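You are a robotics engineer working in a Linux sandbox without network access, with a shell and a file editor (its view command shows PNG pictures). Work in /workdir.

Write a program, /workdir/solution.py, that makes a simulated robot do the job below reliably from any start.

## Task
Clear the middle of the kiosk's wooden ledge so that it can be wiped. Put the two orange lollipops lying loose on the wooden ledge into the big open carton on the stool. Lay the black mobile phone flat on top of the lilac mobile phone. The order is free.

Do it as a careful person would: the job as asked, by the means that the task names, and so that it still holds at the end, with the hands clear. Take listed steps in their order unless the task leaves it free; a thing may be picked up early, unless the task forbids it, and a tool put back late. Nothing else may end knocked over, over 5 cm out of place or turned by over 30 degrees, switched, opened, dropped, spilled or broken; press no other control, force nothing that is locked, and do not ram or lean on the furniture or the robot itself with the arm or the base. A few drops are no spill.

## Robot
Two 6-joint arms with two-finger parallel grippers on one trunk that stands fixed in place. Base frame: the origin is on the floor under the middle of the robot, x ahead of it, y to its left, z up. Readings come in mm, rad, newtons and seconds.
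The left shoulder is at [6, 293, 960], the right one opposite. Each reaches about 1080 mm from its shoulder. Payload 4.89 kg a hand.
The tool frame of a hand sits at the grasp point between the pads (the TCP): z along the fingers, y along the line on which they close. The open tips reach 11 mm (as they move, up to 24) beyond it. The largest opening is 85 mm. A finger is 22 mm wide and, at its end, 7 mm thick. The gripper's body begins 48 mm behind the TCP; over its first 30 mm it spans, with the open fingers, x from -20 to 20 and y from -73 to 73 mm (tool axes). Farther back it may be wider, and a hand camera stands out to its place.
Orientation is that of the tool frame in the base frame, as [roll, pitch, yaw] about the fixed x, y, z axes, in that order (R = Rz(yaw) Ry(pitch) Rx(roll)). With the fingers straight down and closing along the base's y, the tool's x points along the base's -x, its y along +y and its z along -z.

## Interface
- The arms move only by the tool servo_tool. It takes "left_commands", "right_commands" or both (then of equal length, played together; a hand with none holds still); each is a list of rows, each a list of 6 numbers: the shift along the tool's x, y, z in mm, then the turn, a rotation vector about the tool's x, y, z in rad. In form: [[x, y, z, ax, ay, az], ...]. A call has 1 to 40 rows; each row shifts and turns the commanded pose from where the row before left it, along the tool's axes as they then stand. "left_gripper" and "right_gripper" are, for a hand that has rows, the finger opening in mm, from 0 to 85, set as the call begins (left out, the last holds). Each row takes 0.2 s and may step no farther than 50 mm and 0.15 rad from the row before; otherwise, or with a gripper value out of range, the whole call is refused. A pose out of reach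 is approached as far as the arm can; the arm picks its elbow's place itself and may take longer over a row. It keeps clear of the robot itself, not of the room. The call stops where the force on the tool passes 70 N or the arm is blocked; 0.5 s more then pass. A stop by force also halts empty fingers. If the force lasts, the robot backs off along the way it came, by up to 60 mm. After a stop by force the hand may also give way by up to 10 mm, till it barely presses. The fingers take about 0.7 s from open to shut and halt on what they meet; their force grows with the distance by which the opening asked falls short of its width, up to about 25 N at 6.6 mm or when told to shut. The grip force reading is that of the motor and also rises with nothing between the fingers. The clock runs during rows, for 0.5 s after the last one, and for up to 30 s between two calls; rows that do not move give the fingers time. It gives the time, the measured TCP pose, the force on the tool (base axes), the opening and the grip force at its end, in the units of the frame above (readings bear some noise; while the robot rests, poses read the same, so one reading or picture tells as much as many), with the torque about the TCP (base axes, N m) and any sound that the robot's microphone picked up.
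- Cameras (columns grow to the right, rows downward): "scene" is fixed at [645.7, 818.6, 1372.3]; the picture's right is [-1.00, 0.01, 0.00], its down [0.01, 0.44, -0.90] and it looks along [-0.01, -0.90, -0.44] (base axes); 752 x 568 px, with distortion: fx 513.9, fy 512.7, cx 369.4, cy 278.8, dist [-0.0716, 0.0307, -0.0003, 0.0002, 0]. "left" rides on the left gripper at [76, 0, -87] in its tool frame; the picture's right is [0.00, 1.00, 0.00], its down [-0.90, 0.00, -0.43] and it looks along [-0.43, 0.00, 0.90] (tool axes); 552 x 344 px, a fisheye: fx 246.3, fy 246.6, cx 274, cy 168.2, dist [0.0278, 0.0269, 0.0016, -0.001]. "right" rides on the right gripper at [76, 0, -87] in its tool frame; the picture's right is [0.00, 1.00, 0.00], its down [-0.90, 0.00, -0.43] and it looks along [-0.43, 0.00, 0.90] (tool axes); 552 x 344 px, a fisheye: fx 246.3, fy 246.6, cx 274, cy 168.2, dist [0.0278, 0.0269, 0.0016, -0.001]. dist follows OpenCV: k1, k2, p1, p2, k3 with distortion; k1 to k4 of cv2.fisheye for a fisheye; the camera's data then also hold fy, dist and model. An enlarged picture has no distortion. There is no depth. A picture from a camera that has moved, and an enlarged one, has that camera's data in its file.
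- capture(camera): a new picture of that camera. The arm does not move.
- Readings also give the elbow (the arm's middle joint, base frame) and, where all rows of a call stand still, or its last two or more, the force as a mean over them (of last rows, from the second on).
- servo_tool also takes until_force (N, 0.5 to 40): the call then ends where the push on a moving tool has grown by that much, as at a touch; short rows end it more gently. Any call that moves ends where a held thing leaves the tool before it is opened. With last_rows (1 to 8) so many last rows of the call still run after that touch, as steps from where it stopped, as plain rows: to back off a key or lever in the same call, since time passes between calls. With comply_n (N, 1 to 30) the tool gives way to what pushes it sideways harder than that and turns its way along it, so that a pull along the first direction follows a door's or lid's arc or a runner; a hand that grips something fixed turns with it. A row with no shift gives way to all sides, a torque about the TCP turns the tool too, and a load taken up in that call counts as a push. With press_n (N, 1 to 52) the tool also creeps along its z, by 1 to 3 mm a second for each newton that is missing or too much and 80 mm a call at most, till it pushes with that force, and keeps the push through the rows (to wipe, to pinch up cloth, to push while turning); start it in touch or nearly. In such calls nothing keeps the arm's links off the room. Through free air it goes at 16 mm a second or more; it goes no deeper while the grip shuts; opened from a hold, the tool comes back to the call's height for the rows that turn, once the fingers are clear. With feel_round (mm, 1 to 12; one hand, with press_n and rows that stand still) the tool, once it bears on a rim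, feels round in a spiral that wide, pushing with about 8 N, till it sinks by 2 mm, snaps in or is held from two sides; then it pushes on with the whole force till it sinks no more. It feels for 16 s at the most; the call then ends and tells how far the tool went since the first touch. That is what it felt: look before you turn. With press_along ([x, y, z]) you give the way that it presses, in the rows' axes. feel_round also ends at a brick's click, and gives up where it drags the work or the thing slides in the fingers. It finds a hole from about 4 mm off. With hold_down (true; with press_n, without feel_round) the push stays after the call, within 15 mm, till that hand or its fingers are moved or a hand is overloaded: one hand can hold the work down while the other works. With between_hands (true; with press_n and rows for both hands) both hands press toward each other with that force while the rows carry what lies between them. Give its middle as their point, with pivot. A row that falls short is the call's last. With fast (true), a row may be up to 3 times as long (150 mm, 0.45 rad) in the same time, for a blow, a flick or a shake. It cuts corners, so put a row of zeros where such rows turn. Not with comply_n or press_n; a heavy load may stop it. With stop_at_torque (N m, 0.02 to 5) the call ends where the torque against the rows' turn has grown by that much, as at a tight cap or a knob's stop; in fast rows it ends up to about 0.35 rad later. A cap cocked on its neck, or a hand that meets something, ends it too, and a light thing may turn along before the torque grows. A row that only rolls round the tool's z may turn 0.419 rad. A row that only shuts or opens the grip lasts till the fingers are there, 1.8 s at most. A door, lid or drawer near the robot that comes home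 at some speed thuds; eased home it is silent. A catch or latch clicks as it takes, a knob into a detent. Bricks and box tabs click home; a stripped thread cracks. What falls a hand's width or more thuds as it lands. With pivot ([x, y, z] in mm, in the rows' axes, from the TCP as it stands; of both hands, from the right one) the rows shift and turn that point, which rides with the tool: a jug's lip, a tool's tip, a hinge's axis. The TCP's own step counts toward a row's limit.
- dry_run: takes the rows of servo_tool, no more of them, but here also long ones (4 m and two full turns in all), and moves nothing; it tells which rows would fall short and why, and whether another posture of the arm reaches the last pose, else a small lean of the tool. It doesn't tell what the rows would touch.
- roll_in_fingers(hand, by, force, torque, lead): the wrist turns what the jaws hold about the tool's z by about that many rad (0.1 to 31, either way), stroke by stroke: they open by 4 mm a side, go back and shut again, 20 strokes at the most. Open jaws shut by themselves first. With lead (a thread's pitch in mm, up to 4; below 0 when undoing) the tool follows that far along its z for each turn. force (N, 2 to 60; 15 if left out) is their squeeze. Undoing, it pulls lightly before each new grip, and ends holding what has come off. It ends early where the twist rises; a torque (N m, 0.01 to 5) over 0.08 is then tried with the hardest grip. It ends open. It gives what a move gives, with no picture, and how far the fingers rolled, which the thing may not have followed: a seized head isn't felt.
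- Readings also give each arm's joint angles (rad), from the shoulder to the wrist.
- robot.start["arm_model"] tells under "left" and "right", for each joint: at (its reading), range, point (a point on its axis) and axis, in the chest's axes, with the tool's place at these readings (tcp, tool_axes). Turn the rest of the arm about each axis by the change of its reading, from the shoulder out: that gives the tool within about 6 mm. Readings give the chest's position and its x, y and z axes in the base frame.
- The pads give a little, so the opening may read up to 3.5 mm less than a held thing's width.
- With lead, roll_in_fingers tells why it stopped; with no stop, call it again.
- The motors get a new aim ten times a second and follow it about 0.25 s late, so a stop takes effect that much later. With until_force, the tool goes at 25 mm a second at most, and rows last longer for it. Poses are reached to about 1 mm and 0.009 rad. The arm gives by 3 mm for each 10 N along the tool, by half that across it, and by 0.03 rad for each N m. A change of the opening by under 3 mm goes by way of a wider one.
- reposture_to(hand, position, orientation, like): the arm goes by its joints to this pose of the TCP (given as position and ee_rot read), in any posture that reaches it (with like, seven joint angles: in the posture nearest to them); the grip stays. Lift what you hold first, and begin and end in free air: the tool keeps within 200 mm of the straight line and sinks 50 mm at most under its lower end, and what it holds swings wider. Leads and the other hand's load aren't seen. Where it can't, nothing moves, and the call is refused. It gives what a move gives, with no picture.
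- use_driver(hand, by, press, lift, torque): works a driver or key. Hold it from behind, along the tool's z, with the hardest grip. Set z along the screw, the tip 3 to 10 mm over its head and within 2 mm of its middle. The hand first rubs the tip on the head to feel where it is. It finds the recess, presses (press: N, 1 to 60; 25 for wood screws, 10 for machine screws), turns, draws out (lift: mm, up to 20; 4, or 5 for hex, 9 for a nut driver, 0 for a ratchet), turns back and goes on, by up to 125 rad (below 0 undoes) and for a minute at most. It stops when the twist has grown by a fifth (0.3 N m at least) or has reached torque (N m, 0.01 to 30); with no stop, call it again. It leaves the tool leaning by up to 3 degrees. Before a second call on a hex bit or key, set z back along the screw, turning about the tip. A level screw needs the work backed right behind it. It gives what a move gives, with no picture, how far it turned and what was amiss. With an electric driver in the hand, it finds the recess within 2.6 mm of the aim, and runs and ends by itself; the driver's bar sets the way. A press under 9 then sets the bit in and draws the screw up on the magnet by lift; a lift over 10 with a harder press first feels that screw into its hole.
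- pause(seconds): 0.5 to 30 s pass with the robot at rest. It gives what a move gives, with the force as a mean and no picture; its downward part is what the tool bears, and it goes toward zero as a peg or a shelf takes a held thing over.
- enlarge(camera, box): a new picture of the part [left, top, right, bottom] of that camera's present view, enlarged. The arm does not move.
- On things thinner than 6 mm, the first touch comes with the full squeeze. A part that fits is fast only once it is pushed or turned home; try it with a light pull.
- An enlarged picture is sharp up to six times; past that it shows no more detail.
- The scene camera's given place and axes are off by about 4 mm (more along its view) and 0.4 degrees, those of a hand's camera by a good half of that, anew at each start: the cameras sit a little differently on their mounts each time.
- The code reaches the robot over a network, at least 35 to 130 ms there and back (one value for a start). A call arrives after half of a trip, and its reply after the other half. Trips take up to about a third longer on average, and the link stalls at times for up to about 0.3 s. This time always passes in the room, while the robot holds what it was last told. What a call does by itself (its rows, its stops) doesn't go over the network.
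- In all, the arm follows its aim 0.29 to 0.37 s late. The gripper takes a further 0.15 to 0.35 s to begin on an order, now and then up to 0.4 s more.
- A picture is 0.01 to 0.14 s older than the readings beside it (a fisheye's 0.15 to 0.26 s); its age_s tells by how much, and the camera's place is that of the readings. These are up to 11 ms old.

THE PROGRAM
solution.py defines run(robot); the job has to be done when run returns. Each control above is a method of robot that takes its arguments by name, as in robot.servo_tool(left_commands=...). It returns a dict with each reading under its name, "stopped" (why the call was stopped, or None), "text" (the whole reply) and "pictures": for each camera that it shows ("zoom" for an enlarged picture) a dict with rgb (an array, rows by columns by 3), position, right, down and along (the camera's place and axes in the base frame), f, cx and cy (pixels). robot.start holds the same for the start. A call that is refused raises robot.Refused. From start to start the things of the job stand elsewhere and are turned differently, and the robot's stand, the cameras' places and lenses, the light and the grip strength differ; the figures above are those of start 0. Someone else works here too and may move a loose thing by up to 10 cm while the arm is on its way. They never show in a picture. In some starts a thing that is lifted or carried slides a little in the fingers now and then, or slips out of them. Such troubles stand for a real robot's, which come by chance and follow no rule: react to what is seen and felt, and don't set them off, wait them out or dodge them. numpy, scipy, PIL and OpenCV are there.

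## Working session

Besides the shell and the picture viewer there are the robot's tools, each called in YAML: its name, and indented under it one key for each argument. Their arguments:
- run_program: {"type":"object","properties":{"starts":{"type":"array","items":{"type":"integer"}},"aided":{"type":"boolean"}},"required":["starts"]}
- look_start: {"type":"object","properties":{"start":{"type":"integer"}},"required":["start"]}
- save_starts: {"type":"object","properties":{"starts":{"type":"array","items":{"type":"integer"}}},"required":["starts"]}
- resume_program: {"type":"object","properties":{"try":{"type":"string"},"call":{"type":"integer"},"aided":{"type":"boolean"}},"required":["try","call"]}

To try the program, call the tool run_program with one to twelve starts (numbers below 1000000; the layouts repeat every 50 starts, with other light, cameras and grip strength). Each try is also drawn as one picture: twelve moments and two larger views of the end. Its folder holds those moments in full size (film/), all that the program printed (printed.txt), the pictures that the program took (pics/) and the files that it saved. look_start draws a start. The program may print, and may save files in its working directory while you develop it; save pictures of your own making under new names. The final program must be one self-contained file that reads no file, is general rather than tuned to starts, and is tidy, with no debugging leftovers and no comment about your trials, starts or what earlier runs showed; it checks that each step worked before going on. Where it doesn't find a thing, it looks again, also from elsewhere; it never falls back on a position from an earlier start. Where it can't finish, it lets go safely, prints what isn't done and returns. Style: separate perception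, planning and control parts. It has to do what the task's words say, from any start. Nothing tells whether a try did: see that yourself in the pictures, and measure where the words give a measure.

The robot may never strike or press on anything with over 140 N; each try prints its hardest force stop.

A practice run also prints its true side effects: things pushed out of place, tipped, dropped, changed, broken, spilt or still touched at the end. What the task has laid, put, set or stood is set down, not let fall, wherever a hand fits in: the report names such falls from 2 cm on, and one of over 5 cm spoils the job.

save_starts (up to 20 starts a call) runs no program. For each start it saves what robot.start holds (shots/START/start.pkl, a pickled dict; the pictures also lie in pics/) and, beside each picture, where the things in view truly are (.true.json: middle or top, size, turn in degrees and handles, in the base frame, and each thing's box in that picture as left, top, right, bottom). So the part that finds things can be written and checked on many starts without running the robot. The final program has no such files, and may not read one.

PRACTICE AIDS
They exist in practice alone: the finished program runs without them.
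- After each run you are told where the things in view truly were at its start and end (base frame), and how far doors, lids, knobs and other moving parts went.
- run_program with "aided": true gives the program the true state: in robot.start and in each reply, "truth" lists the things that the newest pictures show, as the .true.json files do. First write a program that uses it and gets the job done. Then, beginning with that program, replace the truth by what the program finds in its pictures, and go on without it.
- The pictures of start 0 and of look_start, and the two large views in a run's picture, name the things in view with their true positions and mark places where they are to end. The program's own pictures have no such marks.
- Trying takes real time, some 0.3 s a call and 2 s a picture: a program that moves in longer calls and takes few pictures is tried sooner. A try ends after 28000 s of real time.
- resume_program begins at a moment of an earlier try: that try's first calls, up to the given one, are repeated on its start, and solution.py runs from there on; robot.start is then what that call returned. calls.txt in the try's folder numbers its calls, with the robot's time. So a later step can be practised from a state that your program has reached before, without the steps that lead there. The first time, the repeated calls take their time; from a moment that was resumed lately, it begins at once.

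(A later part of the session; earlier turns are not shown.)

```bash
cd /workdir; cat src/d_plans.py
```

```text
# ---- Ways from pose to pose ----------------------------------------------------------

def straight_path(start, end, step=25.0, turn=0.1):
    """Poses from after the start up to the end, along a straight line."""
    spin = Rotation.from_matrix(start.axes.T @ end.axes).as_rotvec()
    count = int(max(length(end.position - start.position) / step, length(spin) / turn)) + 1
    shares = np.linspace(0, 1, count + 1)[1:, None]
    return Pose(start.position + shares * (end.position - start.position),
                start.axes @ Rotation.from_rotvec(shares * spin).as_matrix())


def joint_path(arm, start, end, step=25.0, turn=0.12):
    """Poses from after the start up to the end, with all joints turning evenly."""
    first, last = arm.joints(start)[0], arm.joints(end)[0]
    probe = arm.pose(np.linspace(first, last, 21))
    shifts = length(np.diff(probe.position, axis=0))
    turns = Rotation.from_matrix(np.swapaxes(probe.axes[:-1], 1, 2) @ probe.axes[1:]).magnitude()
    count = int(20 * max(shifts.max() / step, turns.max() / turn)) + 1
    return arm.pose(np.linspace(first, last, count + 1)[1:])


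def raised(arm, pose, rise, retreat=0.0):
    """The pose moved up, and toward the shoulder by the retreat or by as much more as the reach asks."""
    inward = at_height((arm.base * arm.mirror - pose.position)[:2], 0.0)
    for extra in np.arange(0.0, 200.0, 3.0):
        moved = pose.shifted(rise * UP + (retreat + extra) * inward / length(inward))
        if arm.joints(moved)[1] > 5.0:
            break
    return moved


def plan_route(arm, start, end, opening, obstacles, load=None):
    """A free way as a list of legs: direct, or else by rising and drawing back at one or both ends."""
    def room(path):
        return clearance(arm, path, opening, obstacles, load, spare=0.0)

    needed = min(2.0, np.maximum(room(Pose.joined([start[None], end[None]])), -8.0).min() - 0.7)
    detours = [(0, 0), (LEDGE_Z + 75, 0), (LEDGE_Z + 120, 0), (LEDGE_Z + 160, 0), (LEDGE_Z + 160, 60),
               (LEDGE_Z + 200, 150)]
    for out, back in sorted(itertools.product(range(len(detours)), repeat=2), key=sum):
        leaving, arriving = detour_poses(arm, start, *detours[out]), detour_poses(arm, end, *detours[back])[::-1]

        def legs(step):
            return ([straight_path(a, b, step) for a, b in zip(leaving, leaving[1:])]
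                    + [joint_path(arm, leaving[-1], arriving[0], step, 0.004 * step)]
                    + [straight_path(a, b, step) for a, b in zip(arriving, arriving[1:])])

        if all(room(Pose.joined(legs(step))).min() >= needed for step in (32.0, 6.0)):
            return legs(32.0)
    return None


def detour_poses(arm, pose, height, retreat):
    poses = [pose]
    if height > pose.position[2]:
        poses.append(raised(arm, pose, height - pose.position[2]))
    if retreat:
        poses.append(raised(arm, poses[-1], 0.0, retreat))
    return poses


def parking_pose(arm, now):
    """A high pose on the arm's own side, with the hand rolled as it is now."""
    roll = np.clip(arm.joints(now)[0][5], -2.8, 2.8)
    return arm.pose(np.array([-0.25, -0.15, 1.4, 1.25, np.pi / 2, roll]))


def plan_view(arm, now, place, obstacles, opening=FULL_OPENING):
    """A pose, near in joint angles, whose camera is at or a little short of the place and looks down."""
    heading, lean, short = combinations(np.arange(-40, 41, 5) * DEG, np.array([25, 30, 36, 42]) * DEG,
                                        [0.0, 20.0, 40.0, 70.0, 100.0])
    axes = leaning_axes(heading, lean, True)
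    poses = Pose(place - np.outer(short, (1, 0, 0)) - axes @ CAMERA_BODY.mean(axis=0), axes)
    roll = arm.joints(poses)[0][:, 5]
    cost = (short / 20 + lean / (8 * DEG) + np.abs(heading) / (20 * DEG) + np.abs(roll - arm.joints(now)[0][5])
            + 10 * (np.abs(roll) > arm.roll_limit - 4 * DEG))
    best = cheapest(cost, clearance(arm, poses, opening, obstacles, spare=12.0) > 10.0)
    return None if best is None else poses[best]


def cheapest(cost, allowed):
    """The index of the allowed choice with the least cost, or None."""
    return int(np.argmin(np.where(allowed, cost, np.inf))) if np.any(allowed) else None


def descent_room(arm, poses, opening, obstacles, rise, load=None):
    """The least room on the way straight down to each pose."""
    room = clearance(arm, poses, opening, obstacles, load)
    for height in np.linspace(rise, 0, int(rise / 40) + 1, endpoint=False):
        free = room > 0
        room[free] = np.minimum(room[free],
                                clearance(arm, poses[free].shifted(height * UP), opening, obstacles, load, 4.0))
    return room


@dataclass
class Grasp:
    """Where the fingers close: at this pose, their tips just clear the support once they hold the thing."""
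    arm: Arm
    pose: Pose
    opening: float           # on the way in
    width: float             # of the thing


def moved_along(pose, origin, target, turn):
    """The pose(s) carried along with a thing that goes from the origin to the target (x, y) and turns."""
    spin = Rotation.from_rotvec(np.multiply.outer(turn, UP)).as_matrix()
    lever = pose.position - at_height(origin, 0.0)
    return Pose(at_height(target, 0.0) + (spin @ lever[..., None])[..., 0], spin @ pose.axes)


TIP_GAP = 0.6                # between the closed fingertips and the support


def lowest_tip(axes, opening):
    """How far the lowest fingertip corner lies above the TCP (below 0: under it)."""
    return (tip_reach(opening) * axes[..., 2, 2] - FINGER_HALF_WIDTH * np.abs(axes[..., 2, 0])
            - (opening / 2 + 7) * np.abs(axes[..., 2, 1]))


# ---- Lollipops -----------------------------------------------------------------------

def plan_lollipop_grasp(arm, now, lollipop, scene):
    """The best grasp and its cost: round the ball where there is room, else on the stick next to it."""
    others = obstacles_of(scene, without=[lollipop])
    ball, stick = lollipop_obstacles(lollipop)
    holds = [(0.0, 2 * BALL_RADIUS, 46.0, np.arange(-30, 31, 15) * DEG, stick, 0.0)]
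    holds += [(along, 2 * STICK_RADIUS, 20.0, [0.0], ball, along / 10) for along in (32.0, 37.0, 43.0)]
    outward = np.arctan2(*(lollipop.ball - (arm.base * arm.mirror)[:2])[::-1])
    found = []
    for along, width, opening, skews, own_part, handicap in holds:
        heading, lean, skew, side = combinations(outward + np.arange(-45, 46, 15) * DEG, np.arange(0, 46, 4) * DEG,
                                                 skews, [-1.0, 1.0])
        z = leaning_axes(heading, lean, False)[..., 2]
        y = side[:, None] * np.cross(z, at_height(unit(lollipop.yaw + skew), 0.0))
        y /= length(y)[:, None]
        axes = np.stack([np.cross(y, z), y, z], axis=-1)
        spot = lollipop.point(along)
        lowest = np.minimum(lowest_tip(axes, width), lowest_tip(axes, opening))
        advance = (lollipop.bottom + TIP_GAP - lowest - spot[2]) / z[:, 2]
        poses = Pose(spot + advance[:, None] * z, axes)
        depth = tip_reach(width) + advance
        room = np.minimum(descent_room(arm, poses.shifted(5 * UP), opening, others, 40.0),
                          clearance(arm, poses, width, [own_part]) + 1.0)
        roll = arm.joints(poses)[0][:, 5]
        cost = (handicap - depth / 2 - np.minimum(room, 5.0) + lean / (15 * DEG) + np.abs(skew) / (30 * DEG)
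                + np.abs(roll - arm.joints(now)[0][5]) / 2 + 3 * (np.abs(roll) > arm.roll_limit - 5 * DEG))
        best = cheapest(cost, (room > 2.0) & (depth > 3.0))
        if best is not None:
            found.append((cost[best], Grasp(arm, poses[best], opening, width)))
    return min(found, key=lambda pair: pair[0], default=(np.inf, None))


def lollipop_load(lollipop, pose):
    """The held lollipop as spheres in the tool frame."""
    along = np.linspace(0, STICK_LENGTH, 8)
    return at_height(pose.to_tool(lollipop.point(along)), np.where(along > 0, STICK_RADIUS, BALL_RADIUS))


def plan_lollipop_laying(grasp, lollipop, carton, earlier):
    """The pose in which the held lollipop lies on the free half of the carton's floor.

    The wrist only just fits between the walls, so the lollipop may be turned and rolled to suit it.
    """
    arm, load = grasp.arm, lollipop_load(lollipop, grasp.pose)
    along, across, turn, roll = combinations(np.arange(30.0, 131.0, 20.0), np.arange(-96.0, 97.0, 6.0),
                                             np.arange(-80, 81, 20) * DEG, np.arange(-24, 25, 8) * DEG)
    middle = lollipop.point(25.0)
    stick = (middle - lollipop.point(0.0)) / length(middle - lollipop.point(0.0))
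    spin = (Rotation.from_rotvec(np.outer(turn, UP)) * Rotation.from_rotvec(np.outer(roll, stick))).as_matrix()
    place = at_height(carton.centre + turned(np.stack([along, across], axis=-1), carton.yaw),
                      CARTON_FLOOR_Z + middle[2] - lollipop.bottom)
    poses = Pose(place + spin @ (grasp.pose.position - middle), spin @ grasp.pose.axes)
    joints = arm.joints(poses)[0]
    walls = carton_obstacles(carton)
    wrist_room = free_space(*arm.spheres(joints), walls)
    cost = (np.hypot(along - 90, across) / 60 + np.abs(joints[:, 5] - arm.joints(grasp.pose)[0][5])
            + 2 * np.abs(roll) - wrist_room)
    obstacles = walls + [Rod(other.point(0.0), other.point(STICK_LENGTH), BALL_RADIUS) for other in earlier]
    for index in np.argsort(cost)[:np.count_nonzero(wrist_room > 0)]:
        room = descent_room(arm, poses[index][None], grasp.opening, obstacles, CARTON_RIM_Z - CARTON_FLOOR_Z, load)
        if room[0] > max(0.0, wrist_room[index] - 2):
            return poses[index]
    return None


# ---- The phone -----------------------------------------------------------------------

PHONE_LEANS = np.arange(12, 43, 3) * DEG
PHONE_HOLD_BACK = 6.0        # the fingertips' low corners lie this far short of the phone's middle
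PHONE_RELEASE_OPENING = 80.0
PHONE_LIFT = 24.0


@dataclass
class Laying:
    """A way to lay the held phone on the lilac one. The cost grows as the two are less in line."""
    lean: float
    camera_ahead: bool
    pose: Pose
    roll: float
    cost: float


def phone_outline(centre, yaw, bottom):
    """Points (..., n, 3) round the lower edge of phones that lie so."""
    corners = PHONE_SIZE / 2 * [(1, 1), (-1, 1), (-1, -1), (1, -1), (1, 1)]
    ring = np.concatenate([np.linspace(a, b, 10, endpoint=False) for a, b in zip(corners, corners[1:])])
    return at_height(np.asarray(centre)[..., None, :] + turned(ring, np.asarray(yaw)[..., None]), bottom)


def holding_pose(centre, heading, bottom, lean, camera_ahead):
    """The pose(s) of a hand that holds a level phone by its long sides."""
    tips = at_height(centre - PHONE_HOLD_BACK * unit(heading), bottom + TIP_GAP)
    return tips_at(tips, heading, lean, camera_ahead, PHONE_SIZE[1] - 1)


def plan_layings(arm, scene, leans=PHONE_LEANS, sides=(False, True), error=None):
    """For each way of holding the phone, the best laying on either side of the wrist's dead angle.

    The error is the hand's true pose in the frame of a hand that holds the phone as planned.
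    """
    lilac = scene.lilac
    obstacles = obstacles_of(scene, without=[scene.black, lilac])
    skews = np.array([0, 2, 4, 6, 9, 12, 16, 21, 27, 34, 42, 51, 62, 75, 90]) * DEG
    skew, aside = combinations(np.concatenate([skews, -skews[1:]]), [0.0, 3.0, 5.0, 7.0, 9.0, 11.0, 14.0])
    cost = np.abs(skew) / DEG + aside * 0.7
    skew, aside, cost = (values[np.argsort(cost)] for values in (skew, aside, cost))
    heading = wrapped(lilac.yaw + skew - 15 * DEG, np.pi) + 15 * DEG
    centre = lilac.centre + np.outer(aside, (0, 1))
    outline = phone_outline(centre, heading, lilac.top + 1)
    fits = free_space(outline, np.zeros(outline.shape[1]), obstacles) > 2.0
    layings = []
    for lean, camera_ahead in itertools.product(leans, sides):
        poses = holding_pose(centre, heading, lilac.top, lean, camera_ahead)
        if error is not None:
            poses = Pose(poses.to_base(error.position[None])[:, 0], poses.axes @ error.axes)
        free = fits & (descent_room(arm, poses, PHONE_RELEASE_OPENING, obstacles, PHONE_LIFT - PHONE_THICKNESS) > 0)
        roll = arm.joints(poses)[0][:, 5]
        for branch in (roll < 0, roll >= 0):
            best = cheapest(cost, free & branch)
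            if best is not None:
                layings.append(Laying(lean, camera_ahead, poses[best], roll[best], cost[best]))
    return sorted(layings, key=lambda laying: laying.cost + laying.lean / (8 * DEG))


def can_take(arm, centre, heading, bottom, laying, obstacles):
    """For phones that lie so: whether they can be taken up in the way that this laying needs."""
    poses = holding_pose(centre, heading, bottom, laying.lean, laying.camera_ahead)
    possible = np.abs(arm.joints(poses)[0][:, 5] - laying.roll) < np.pi
    possible[possible] = descent_room(arm, poses[possible], FULL_OPENING, obstacles, PHONE_LIFT) > 0
    return possible


def plan_phone_grasp(arm, scene, layings):
    """A grasp of the black phone where it lies and the laying that goes with it, or None."""
    phone = scene.black
    beneath = [scene.lilac] if phone.bottom > LEDGE_Z else []
    obstacles = obstacles_of(scene, without=[phone] + beneath)
    headings = phone.yaw + np.array([0, np.pi])
    for laying in layings:
        for heading in headings[can_take(arm, phone.centre, headings, phone.bottom, laying, obstacles)]:
            pose = holding_pose(phone.centre, heading, phone.bottom, laying.lean, laying.camera_ahead)
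            return Grasp(arm, pose, FULL_OPENING, PHONE_SIZE[1]), laying
    return None


@dataclass
class Stroke:
    """Both fingertips press on the phone and slide it over the ledge along this path."""
    arm: Arm
    opening: float
    path: Pose


# Fingertips that are closer together turn the phone less readily: (opening, mm of sliding for each degree).
STROKE_OPENINGS = ((85.0, 0.9), (65.0, 1.9), (45.0, 3.2))


class SlidePlanner:
    """Plans strokes that bring the black phone to where it can be taken up."""

    GRID = np.array([8.0, 12.0, 5 * DEG])
    EFFORT = np.array([8.0, 12.0, 7.0])      # of one grid step in x, y and heading

    def __init__(self, taker, scene, layings):
        ledge = scene.ledge
        steps = (np.arange(ledge.front + 55, ledge.back - 54, self.GRID[0]),
                 np.arange(ledge.right + 60, ledge.right + LEDGE_BARE_LENGTH - 40, self.GRID[1]),
                 np.arange(-100 * DEG, 140 * DEG, self.GRID[2]))
        x, y, self.heading = combinations(*steps)
        self.centre = np.stack([x, y], axis=-1)
        self.obstacles = obstacles_of(scene, without=[scene.black])
        notes = Block.between((ledge.front, ledge.back), ledge.right + np.array([LEDGE_BARE_LENGTH, LEDGE_OPEN_LENGTH]),
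                              (LEDGE_Z, LEDGE_Z + 12), 0.0)
        self.in_the_way = [part for part in self.obstacles if part.bounds()[1][2] > LEDGE_Z] + [notes]
        self.room = self._phone_room(self.centre, self.heading)
        takeable = np.zeros(len(x), bool)
        for laying in layings:
            open_cases = np.flatnonzero(~takeable & (self.room > 4.0))
            takeable[open_cases] = can_take(taker, self.centre[open_cases], self.heading[open_cases], LEDGE_Z,
                                            laying, self.obstacles)
        takeable = takeable.reshape([len(values) for values in steps])
        self.possible = takeable.any()
        depth = distance_transform_edt(takeable, sampling=self.EFFORT)
        self.remaining = (distance_transform_edt(depth < min(11.0, depth.max()), sampling=self.EFFORT)
                          - np.minimum(depth, 20.0)).ravel()
        self.visited = []

    def _phone_room(self, centre, heading):
        outline = phone_outline(centre, heading, LEDGE_Z + 4)
        return free_space(outline, np.zeros(outline.shape[1]), self.in_the_way)

    def plan(self, arms, phone):
        """The stroke that leaves the least to do, or None. It shuns places that led nowhere before."""
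        if not self.possible:
            return None
        travel, turn = length(self.centre - phone.centre), wrapped(self.heading - phone.yaw, np.pi)
        cost = self.remaining + 0.08 * travel
        for earlier in self.visited + [phone]:
            apart = np.hypot(length(self.centre - earlier.centre), 80 * wrapped(self.heading - earlier.yaw, np.pi))
            cost = cost + np.where(self.remaining > 0, np.maximum(0, 30 - apart), 0)
        worth_trying = (self.room > 4.0) & (travel < 150) & (travel >= STROKE_OPENINGS[0][1] * np.abs(turn) / DEG)
        order = [end for end in np.argsort(cost) if worth_trying[end]]
        for arm in arms:
            presses = [(opening, need, self._presses(arm, phone, opening)) for opening, need in STROKE_OPENINGS]
            for end, (opening, need, starts) in itertools.product(order, presses):
                if len(starts) and travel[end] >= need * abs(turn[end]) / DEG:
                    path = self._stroke_path(arm, phone, self.centre[end], turn[end], opening, starts)
                    if path is not None:
                        return Stroke(arm, opening, path)
        return None

    def _presses(self, arm, phone, opening):
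        """The free poses with both fingertips well on the phone's face, the most central and upright first."""
        outward = np.arctan2(*(phone.centre - (arm.base * arm.mirror)[:2])[::-1])
        short, lean, heading, camera_ahead = combinations(
            [0.0, 12.0, 24.0], np.arange(12, 53, 5) * DEG, outward + np.arange(-63, 64, 7) * DEG, [False, True])
        middle = phone.centre - short[:, None] * unit(heading)
        span = (opening / 2 + 3.5) * unit(heading + np.pi / 2)
        tips = turned(np.stack([middle - span, middle + span]) - phone.centre, -phone.yaw)
        poses = tips_at(at_height(middle, phone.top), heading, lean, camera_ahead, opening)
        poses = poses[np.all(np.abs(tips) < PHONE_SIZE / 2 - 8, axis=(0, 2))]
        return poses[descent_room(arm, poses, opening, self.obstacles, 15.0) > 0]

    def _stroke_path(self, arm, phone, centre, turn, opening, starts):
        def carried(poses, share):
            middle = phone.centre + np.multiply.outer(share, centre - phone.centre)
            return moved_along(poses, phone.centre, middle, share * turn)

        starts = starts[arm.reaches(carried(starts, 1.0))]
        if not len(starts):
            return None
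        shares = np.linspace(0, 1, int(max(length(centre - phone.centre) / 5, abs(turn) / 0.04)) + 2)
        room = self._phone_room(phone.centre + np.outer(shares, centre - phone.centre), phone.yaw + shares * turn)
        if room.min() < min(3.0, room[0] - 0.5):
            return None
        for index in np.flatnonzero(descent_room(arm, carried(starts, 1.0), opening, self.obstacles, 15.0) > 0):
            path = carried(starts[index], shares)
            smooth = np.abs(np.diff(arm.joints(path)[0][:, 5])).max() < 1.0
            if smooth and clearance(arm, path, opening, self.obstacles).min() > 0:
                return path
        return None
```

```bash
cd /workdir; cat src/e_control.py
```

```text
# ======================================================================================
# Control
# ======================================================================================

class Trouble(Exception):
    """A step did not work. The job lets go, looks again and tries anew."""


class Slipped(Trouble):
    """The held thing has left the fingers."""


class Hand:
    """Moves one arm and its gripper, and keeps their latest readings."""

    MAX_ROWS = 40
    TOUCH_FORCE = 4.0

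    def __init__(self, robot, name):
        self.robot, self.name = robot, name
        self.arm = Arm(name, robot.start)
        self._read(robot.start)
        self.aim = self.pose
        self.load = None

    def _read(self, reply):
        self.pose = Pose(np.array(reply[f"{self.name}_position"], float),
                         Rotation.from_euler("xyz", reply[f"{self.name}_ee_rot"]).as_matrix())
        self.opening = float(np.clip(reply[f"{self.name}_grip_width"], 0, FULL_OPENING))
        self.force = np.array(reply[f"{self.name}_contact_force"], float)
        self.torque = np.array(reply[f"{self.name}_torque"], float)

    def follow(self, path, opening=None, **options):
        """Go through the poses, one a row. Gives why the hand stopped short, or None."""
        if opening is not None:
            options[f"{self.name}_gripper"] = float(opening)
        for first in range(0, len(path), self.MAX_ROWS):
            poses = Pose.joined([self.aim[None], path[first:first + self.MAX_ROWS]])
            back = np.swapaxes(poses.axes[:-1], 1, 2)
            rows = np.hstack([(back @ np.diff(poses.position, axis=0)[..., None])[..., 0],
                              Rotation.from_matrix(back @ poses.axes[1:]).as_rotvec()])
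            reply = self.robot.servo_tool(**{f"{self.name}_commands": rows.tolist()}, **options)
            self._read(reply)
            self._update_aim(poses[-1], reply["stopped"])
            if reply["stopped"] and "left the tool" in reply["stopped"] and self.load is not None:
                self.load = None
                raise Slipped("the held thing slipped out of the fingers")
            if reply["stopped"]:
                return reply["stopped"]
        return None

    def _update_aim(self, ordered, stopped):
        """Rows go on from the commanded pose, which the hand only nearly reaches."""
        miss = self.pose.position - ordered.position
        twist = Rotation.from_matrix(ordered.axes.T @ self.pose.axes).as_rotvec()
        if stopped or length(miss) > 3.0 or length(twist) > 0.02:
            self.aim = self.pose
        else:
            self.aim = Pose(ordered.position + miss / 2, ordered.axes @ Rotation.from_rotvec(twist / 2).as_matrix())

    def move(self, pose, opening=None, step=25.0):
        """Go straight to the pose."""
        for _ in range(3):
            stopped = self.follow(straight_path(self.aim, pose, step), opening)
            if not stopped:
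                return
            if "left the tool" not in stopped:
                break
        raise Trouble(f"the {self.name} hand was {stopped}")

    def rise(self, height, step=25.0):
        self.move(raised(self.arm, self.aim, height), step=step)

    def travel(self, pose, obstacles):
        """Go to the pose by a way that is free."""
        legs = plan_route(self.arm, self.aim, pose, self.opening, obstacles, self.load)
        if legs is None:
            raise Trouble(f"no free way for the {self.name} hand")
        stopped = self.follow(Pose.joined([part for leg in legs for part in (leg, leg[-1:])]))
        if stopped:
            raise Trouble(f"the {self.name} hand was {stopped}")

    def lower(self, pose, beyond=4.0, force=TOUCH_FORCE):
        """Feel down toward the pose. Gives how far above it the hand touched, or None if it did not."""
        stopped = self.follow(straight_path(self.aim, pose.shifted(-beyond * UP), 2.5), until_force=force)
        return self.pose.position[2] - pose.position[2] if stopped else None

    def set_fingers(self, opening):
        """Open or close the fingers and wait till they stand still."""
        self.follow(self.aim[None], opening)
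        for _ in range(4):
            before = self.opening
            if abs(self.opening - opening) < 1.0:
                return
            self.rest()
            if abs(self.opening - before) < 0.6:
                return

    def rest(self):
        self._read(self.robot.pause(seconds=0.5))

    def look(self):
        """A picture taken once the arm has settled."""
        self.rest()
        return View(self.robot.capture(camera=self.name)["pictures"][self.name], self.pose, self.opening)


class Job:
    """The steps of the job, each checked before the next."""

    HOVER = 50.0
    TRIES = 8

    def __init__(self, robot):
        self.robot = robot
        self.hands = {name: Hand(robot, name) for name in ("left", "right")}
        self.hand = None             # the one at work; the other is parked
        self.scene = Scene()
        self.in_carton = []
        self.stacked = False

    # ---- Getting about and looking ---------------------------------------------------

    def use(self, name):
        if self.hand is not self.hands[name]:
            for other in self.hands.values():
                if other.name != name:
                    self.park(other)
            self.hand = self.hands[name]

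    def park(self, hand):
        hand.travel(parking_pose(hand.arm, hand.aim), obstacles_of(self.scene))

    def view_from(self, place):
        obstacles = obstacles_of(self.scene)
        pose = plan_view(self.hand.arm, self.hand.aim, np.array(place, float), obstacles)
        if pose is None:
            raise Trouble("the camera cannot get to its viewpoint")
        self.hand.travel(pose, obstacles)
        if self.hand.opening < FULL_OPENING - 3:
            self.hand.set_fingers(FULL_OPENING)
        return self.hand.look()

    def locate_furniture(self):
        scene = self.scene
        for place in ((660, 50, 1330), (560, 120, 1360), (620, -40, 1300)):
            scene.carton = scene.carton or find_carton(self.view_from(place))
        if scene.carton is None:
            raise Trouble("the carton was not found")
        for ahead, aside in ((340, -40), (300, -120), (300, 60)):
            scene.ledge = scene.ledge or find_ledge(self.view_from((*(scene.carton.centre + (ahead, aside)), 1210)))
        if scene.ledge is None:
            raise Trouble("the ledge was not found")

    def note_things(self, view):
        scene = self.scene
        scene.lollipops = find_lollipops(view, scene.ledge)
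        scene.lilac = find_lilac_phone(view, scene.ledge) or scene.lilac
        scene.black = find_black_phone(view, scene.ledge, scene.lilac)

    def survey(self, middle, enough):
        """Look at the ledge from above, and from other places for as long as something is missing."""
        ledge = self.scene.ledge
        for ahead, aside, height in ((60, 0, 260), (70, 110, 220), (70, -70, 220), (0, 40, 310)):
            self.note_things(self.view_from((ledge.front + ahead, ledge.right + middle + aside, LEDGE_Z + height)))
            if enough():
                return True
        return False

    def hover_over(self, pose):
        """Go above the pose and look at the things from there."""
        self.hand.travel(raised(self.hand.arm, pose, self.HOVER), obstacles_of(self.scene))
        if self.hand.opening < FULL_OPENING - 3:
            self.hand.set_fingers(FULL_OPENING)
        return self.hand.look()

    def close_on(self, grasp, height):
        """Feel down to the support on both sides of a thing of this height, and close the fingers on it."""
        hand = self.hand
        closing_reach = max(0.0, lowest_tip(grasp.pose.axes, grasp.opening) - lowest_tip(grasp.pose.axes, grasp.width))
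        on_support = grasp.pose.shifted(-(closing_reach + TIP_GAP) * UP)
        if abs(hand.opening - grasp.opening) > 3:
            hand.set_fingers(grasp.opening)
        hand.move(raised(hand.arm, on_support, height + 8), step=12.0)
        touch = hand.lower(on_support)
        if touch is not None and touch > 4.0:
            raise Trouble("a finger came down on something")
        hand.move(grasp.pose.shifted((touch or 0.0) * UP))
        hand.set_fingers(0.0)
        if not grasp.width - 6.0 < hand.opening < grasp.width + 4.0:
            raise Trouble("the fingers did not close on the thing")

    def let_go(self):
        """Set down whatever is held, open the fingers and lift them clear."""
        hand = self.hand
        if hand.load is not None:
            hand.load = None
            over_ledge = hand.pose.position[0] > self.scene.ledge.front
            hand.lower(hand.aim, hand.pose.position[2] - (LEDGE_Z if over_ledge else CARTON_FLOOR_Z))
        hand.set_fingers(min(hand.opening + 10, FULL_OPENING))
        if hand.pose.position[2] < LEDGE_Z + 60:
            hand.rise(30.0, step=10.0)

    # ---- Lollipops -------------------------------------------------------------------

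    def lollipop_step(self):
        """Put one more lollipop into the carton. Gives True once there is none left on the ledge."""
        scene = self.scene
        self.use("left")
        self.survey(370, lambda: len(scene.lollipops) + len(self.in_carton) >= 2)
        if not scene.lollipops:
            return True
        lollipop, grasp = self.take_lollipop()
        self.lay_lollipop(lollipop, grasp)
        return False

    def choose_lollipop(self):
        for hand in self.hands.values():
            options = [(*plan_lollipop_grasp(hand.arm, hand.aim, one, self.scene), one) for one in self.scene.lollipops]
            _, grasp, lollipop = min(options, key=lambda option: option[0])
            if grasp is not None:
                return lollipop, grasp
        raise Trouble("no hand can get at a lollipop")

    def take_lollipop(self):
        scene = self.scene
        for _ in range(4):
            planned, grasp = self.choose_lollipop()
            self.use(grasp.arm.name)
            scene.lollipops = find_lollipops(self.hover_over(grasp.pose), scene.ledge)
            if not scene.lollipops:
                break
            lollipop = min(scene.lollipops, key=lambda one: length(one.ball - planned.ball))
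            turn = wrapped(lollipop.yaw - planned.yaw)
            if length(lollipop.ball - planned.ball) < 6.0 and abs(turn) < 6 * DEG:
                grasp = replace(grasp, pose=moved_along(grasp.pose, planned.ball, lollipop.ball, turn))
                self.close_on(grasp, 2 * BALL_RADIUS)
                self.hand.load = lollipop_load(lollipop, self.hand.pose)
                scene.lollipops = [other for other in scene.lollipops if other is not lollipop]
                return lollipop, grasp
        raise Trouble("the lollipop is not where it was seen")

    def lay_lollipop(self, lollipop, grasp):
        hand, scene = self.hand, self.scene
        depth = CARTON_RIM_Z - CARTON_FLOOR_Z + 40
        for _ in range(3):
            laying = plan_lollipop_laying(grasp, lollipop, scene.carton, self.in_carton)
            if laying is None:
                raise Trouble("the hand does not fit into the carton")
            hand.travel(laying.shifted(depth * UP), obstacles_of(scene))
            view = hand.look()
            if not shows_lollipop(view, hand.pose.to_base(hand.load[:, :3])):
                hand.load = None
                raise Slipped("the lollipop is not in the fingers")
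            carton = find_carton(view)
            if carton is None or length(carton.centre - scene.carton.centre) < 10.0:
                break
            scene.carton = carton
        hand.move(laying.shifted(20 * UP), step=32.0)
        if hand.lower(laying, beyond=20.0) is None:
            raise Trouble("the carton's floor was not felt")
        ball, end = hand.pose.to_base(hand.load[[0, -1], :3])[:, :2]
        hand.load = None
        hand.set_fingers(grasp.opening)
        hand.move(laying.shifted(self.HOVER * UP), step=12.0)
        lying = find_lollipops_near(hand.look(), ball, CARTON_FLOOR_Z)
        self.in_carton.append(Lollipop(ball, np.arctan2(*(end - ball)[::-1]), CARTON_FLOOR_Z))
        hand.move(laying.shifted(depth * UP), step=32.0)

    # ---- The phone -------------------------------------------------------------------

    def phone_step(self):
        """Work toward the black phone lying on the lilac one. Gives True once it is seen to."""
        scene = self.scene
        self.use("right")
        if not self.survey(150, lambda: scene.black and scene.lilac):
            raise Trouble("a phone was not found")
        self.stacked = scene.black.bottom > LEDGE_Z and length(scene.black.centre - scene.lilac.centre) < 22.0
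        if self.stacked:
            return True
        grasp, laying = self.reach_phone()
        self.close_on(grasp, PHONE_THICKNESS)
        self.lay_phone(laying)
        return False

    def reach_phone(self):
        """Bring the right hand over the black phone, first sliding that to where it can be gripped if need be."""
        scene, taker = self.scene, self.hands["right"].arm
        slides = None
        for _ in range(10):
            layings = plan_layings(taker, scene)
            layings = [one for one in layings if one.cost <= min(other.cost for other in layings) + 7.0]
            plan = plan_phone_grasp(taker, scene, layings)
            if plan is not None:
                grasp, laying = plan
                self.use("right")
                pose = self.confirm_phone(grasp.pose, grasp.pose)
                if pose is not None:
                    return replace(grasp, pose=pose), laying
                continue
            slides = slides or SlidePlanner(taker, scene, layings)
            stroke = slides.plan([taker, self.hands["left"].arm], scene.black)
            if stroke is None:
                break
            self.use(stroke.arm.name)
            path = self.confirm_phone(stroke.path[0], stroke.path)
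            if path is not None:
                slides.visited.append(scene.black)
                self.slide_phone(replace(stroke, path=path))
        raise Trouble("the black phone cannot be brought within grasp")

    def confirm_phone(self, pose, plan):
        """Look from above the pose. Gives the plan's poses adjusted to what is seen, or None if a phone has moved."""
        scene = self.scene
        black, lilac = scene.black, scene.lilac
        self.note_things(self.hover_over(pose))
        if scene.black is None:
            raise Trouble("the black phone is not where it was seen")
        turn = wrapped(scene.black.yaw - black.yaw, np.pi)
        if max(length(scene.black.centre - black.centre), length(scene.lilac.centre - lilac.centre) / 2,
               80 * abs(turn)) > 5.0:
            return None
        return moved_along(plan, black.centre, scene.black.centre, turn)

    def slide_phone(self, stroke):
        hand, start = self.hand, stroke.path[0]
        if stroke.opening < FULL_OPENING:
            hand.set_fingers(stroke.opening)
        hand.move(raised(hand.arm, start, 8.0), step=12.0)
        touch = hand.lower(start)
        if touch is None or touch > 4.0:
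            raise Trouble("the fingertips did not come down on the phone")
        hand.follow(stroke.path[[0, 0, 0, *range(len(stroke.path)), -1]].shifted(touch * UP),
                    press_n=14.0, press_along=(-UP @ hand.aim.axes).tolist())
        hand.aim = hand.pose
        hand.rise(15.0, step=5.0)
        self.scene.black = None
        self.note_things(self.hover_over(stroke.path[-1]))
        if self.scene.black is None:
            raise Trouble("the black phone was not seen after sliding it")

    def lay_phone(self, laying):
        hand, scene = self.hand, self.scene
        phone, scene.black = scene.black, None
        hand.load = at_height(hand.pose.to_tool(phone_outline(phone.centre, phone.yaw, phone.bottom)), 0.0)
        hand.rise(LEDGE_Z + PHONE_LIFT - phone.bottom, step=8.0)
        hand.look()
        hand.travel(laying.pose.shifted((PHONE_LIFT - PHONE_THICKNESS) * UP), obstacles_of(scene))
        hand.look()
        touch = hand.lower(laying.pose, force=6.0)
        if touch is None:
            raise Trouble("the lilac phone was not felt under the black one")
        hand.load = None
        hand.set_fingers(PHONE_RELEASE_OPENING)
        hand.rise(35.0, step=7.0)

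    # ---- The whole -------------------------------------------------------------------

    def persist(self, step):
        """Repeat the step till it says that it is done, letting go and starting anew after any trouble."""
        for _ in range(self.TRIES):
            try:
                if step() is not False:
                    return True
            except (Trouble, self.robot.Refused) as trouble:
                print(f"Trying again: {trouble}")
                self.let_go()
        return False

    def do(self):
        self.use("left")
        if self.persist(self.locate_furniture):
            self.persist(self.lollipop_step)
            self.persist(self.phone_step)
        self.park(self.hand)


def run(robot):
    Job(robot).do()
```

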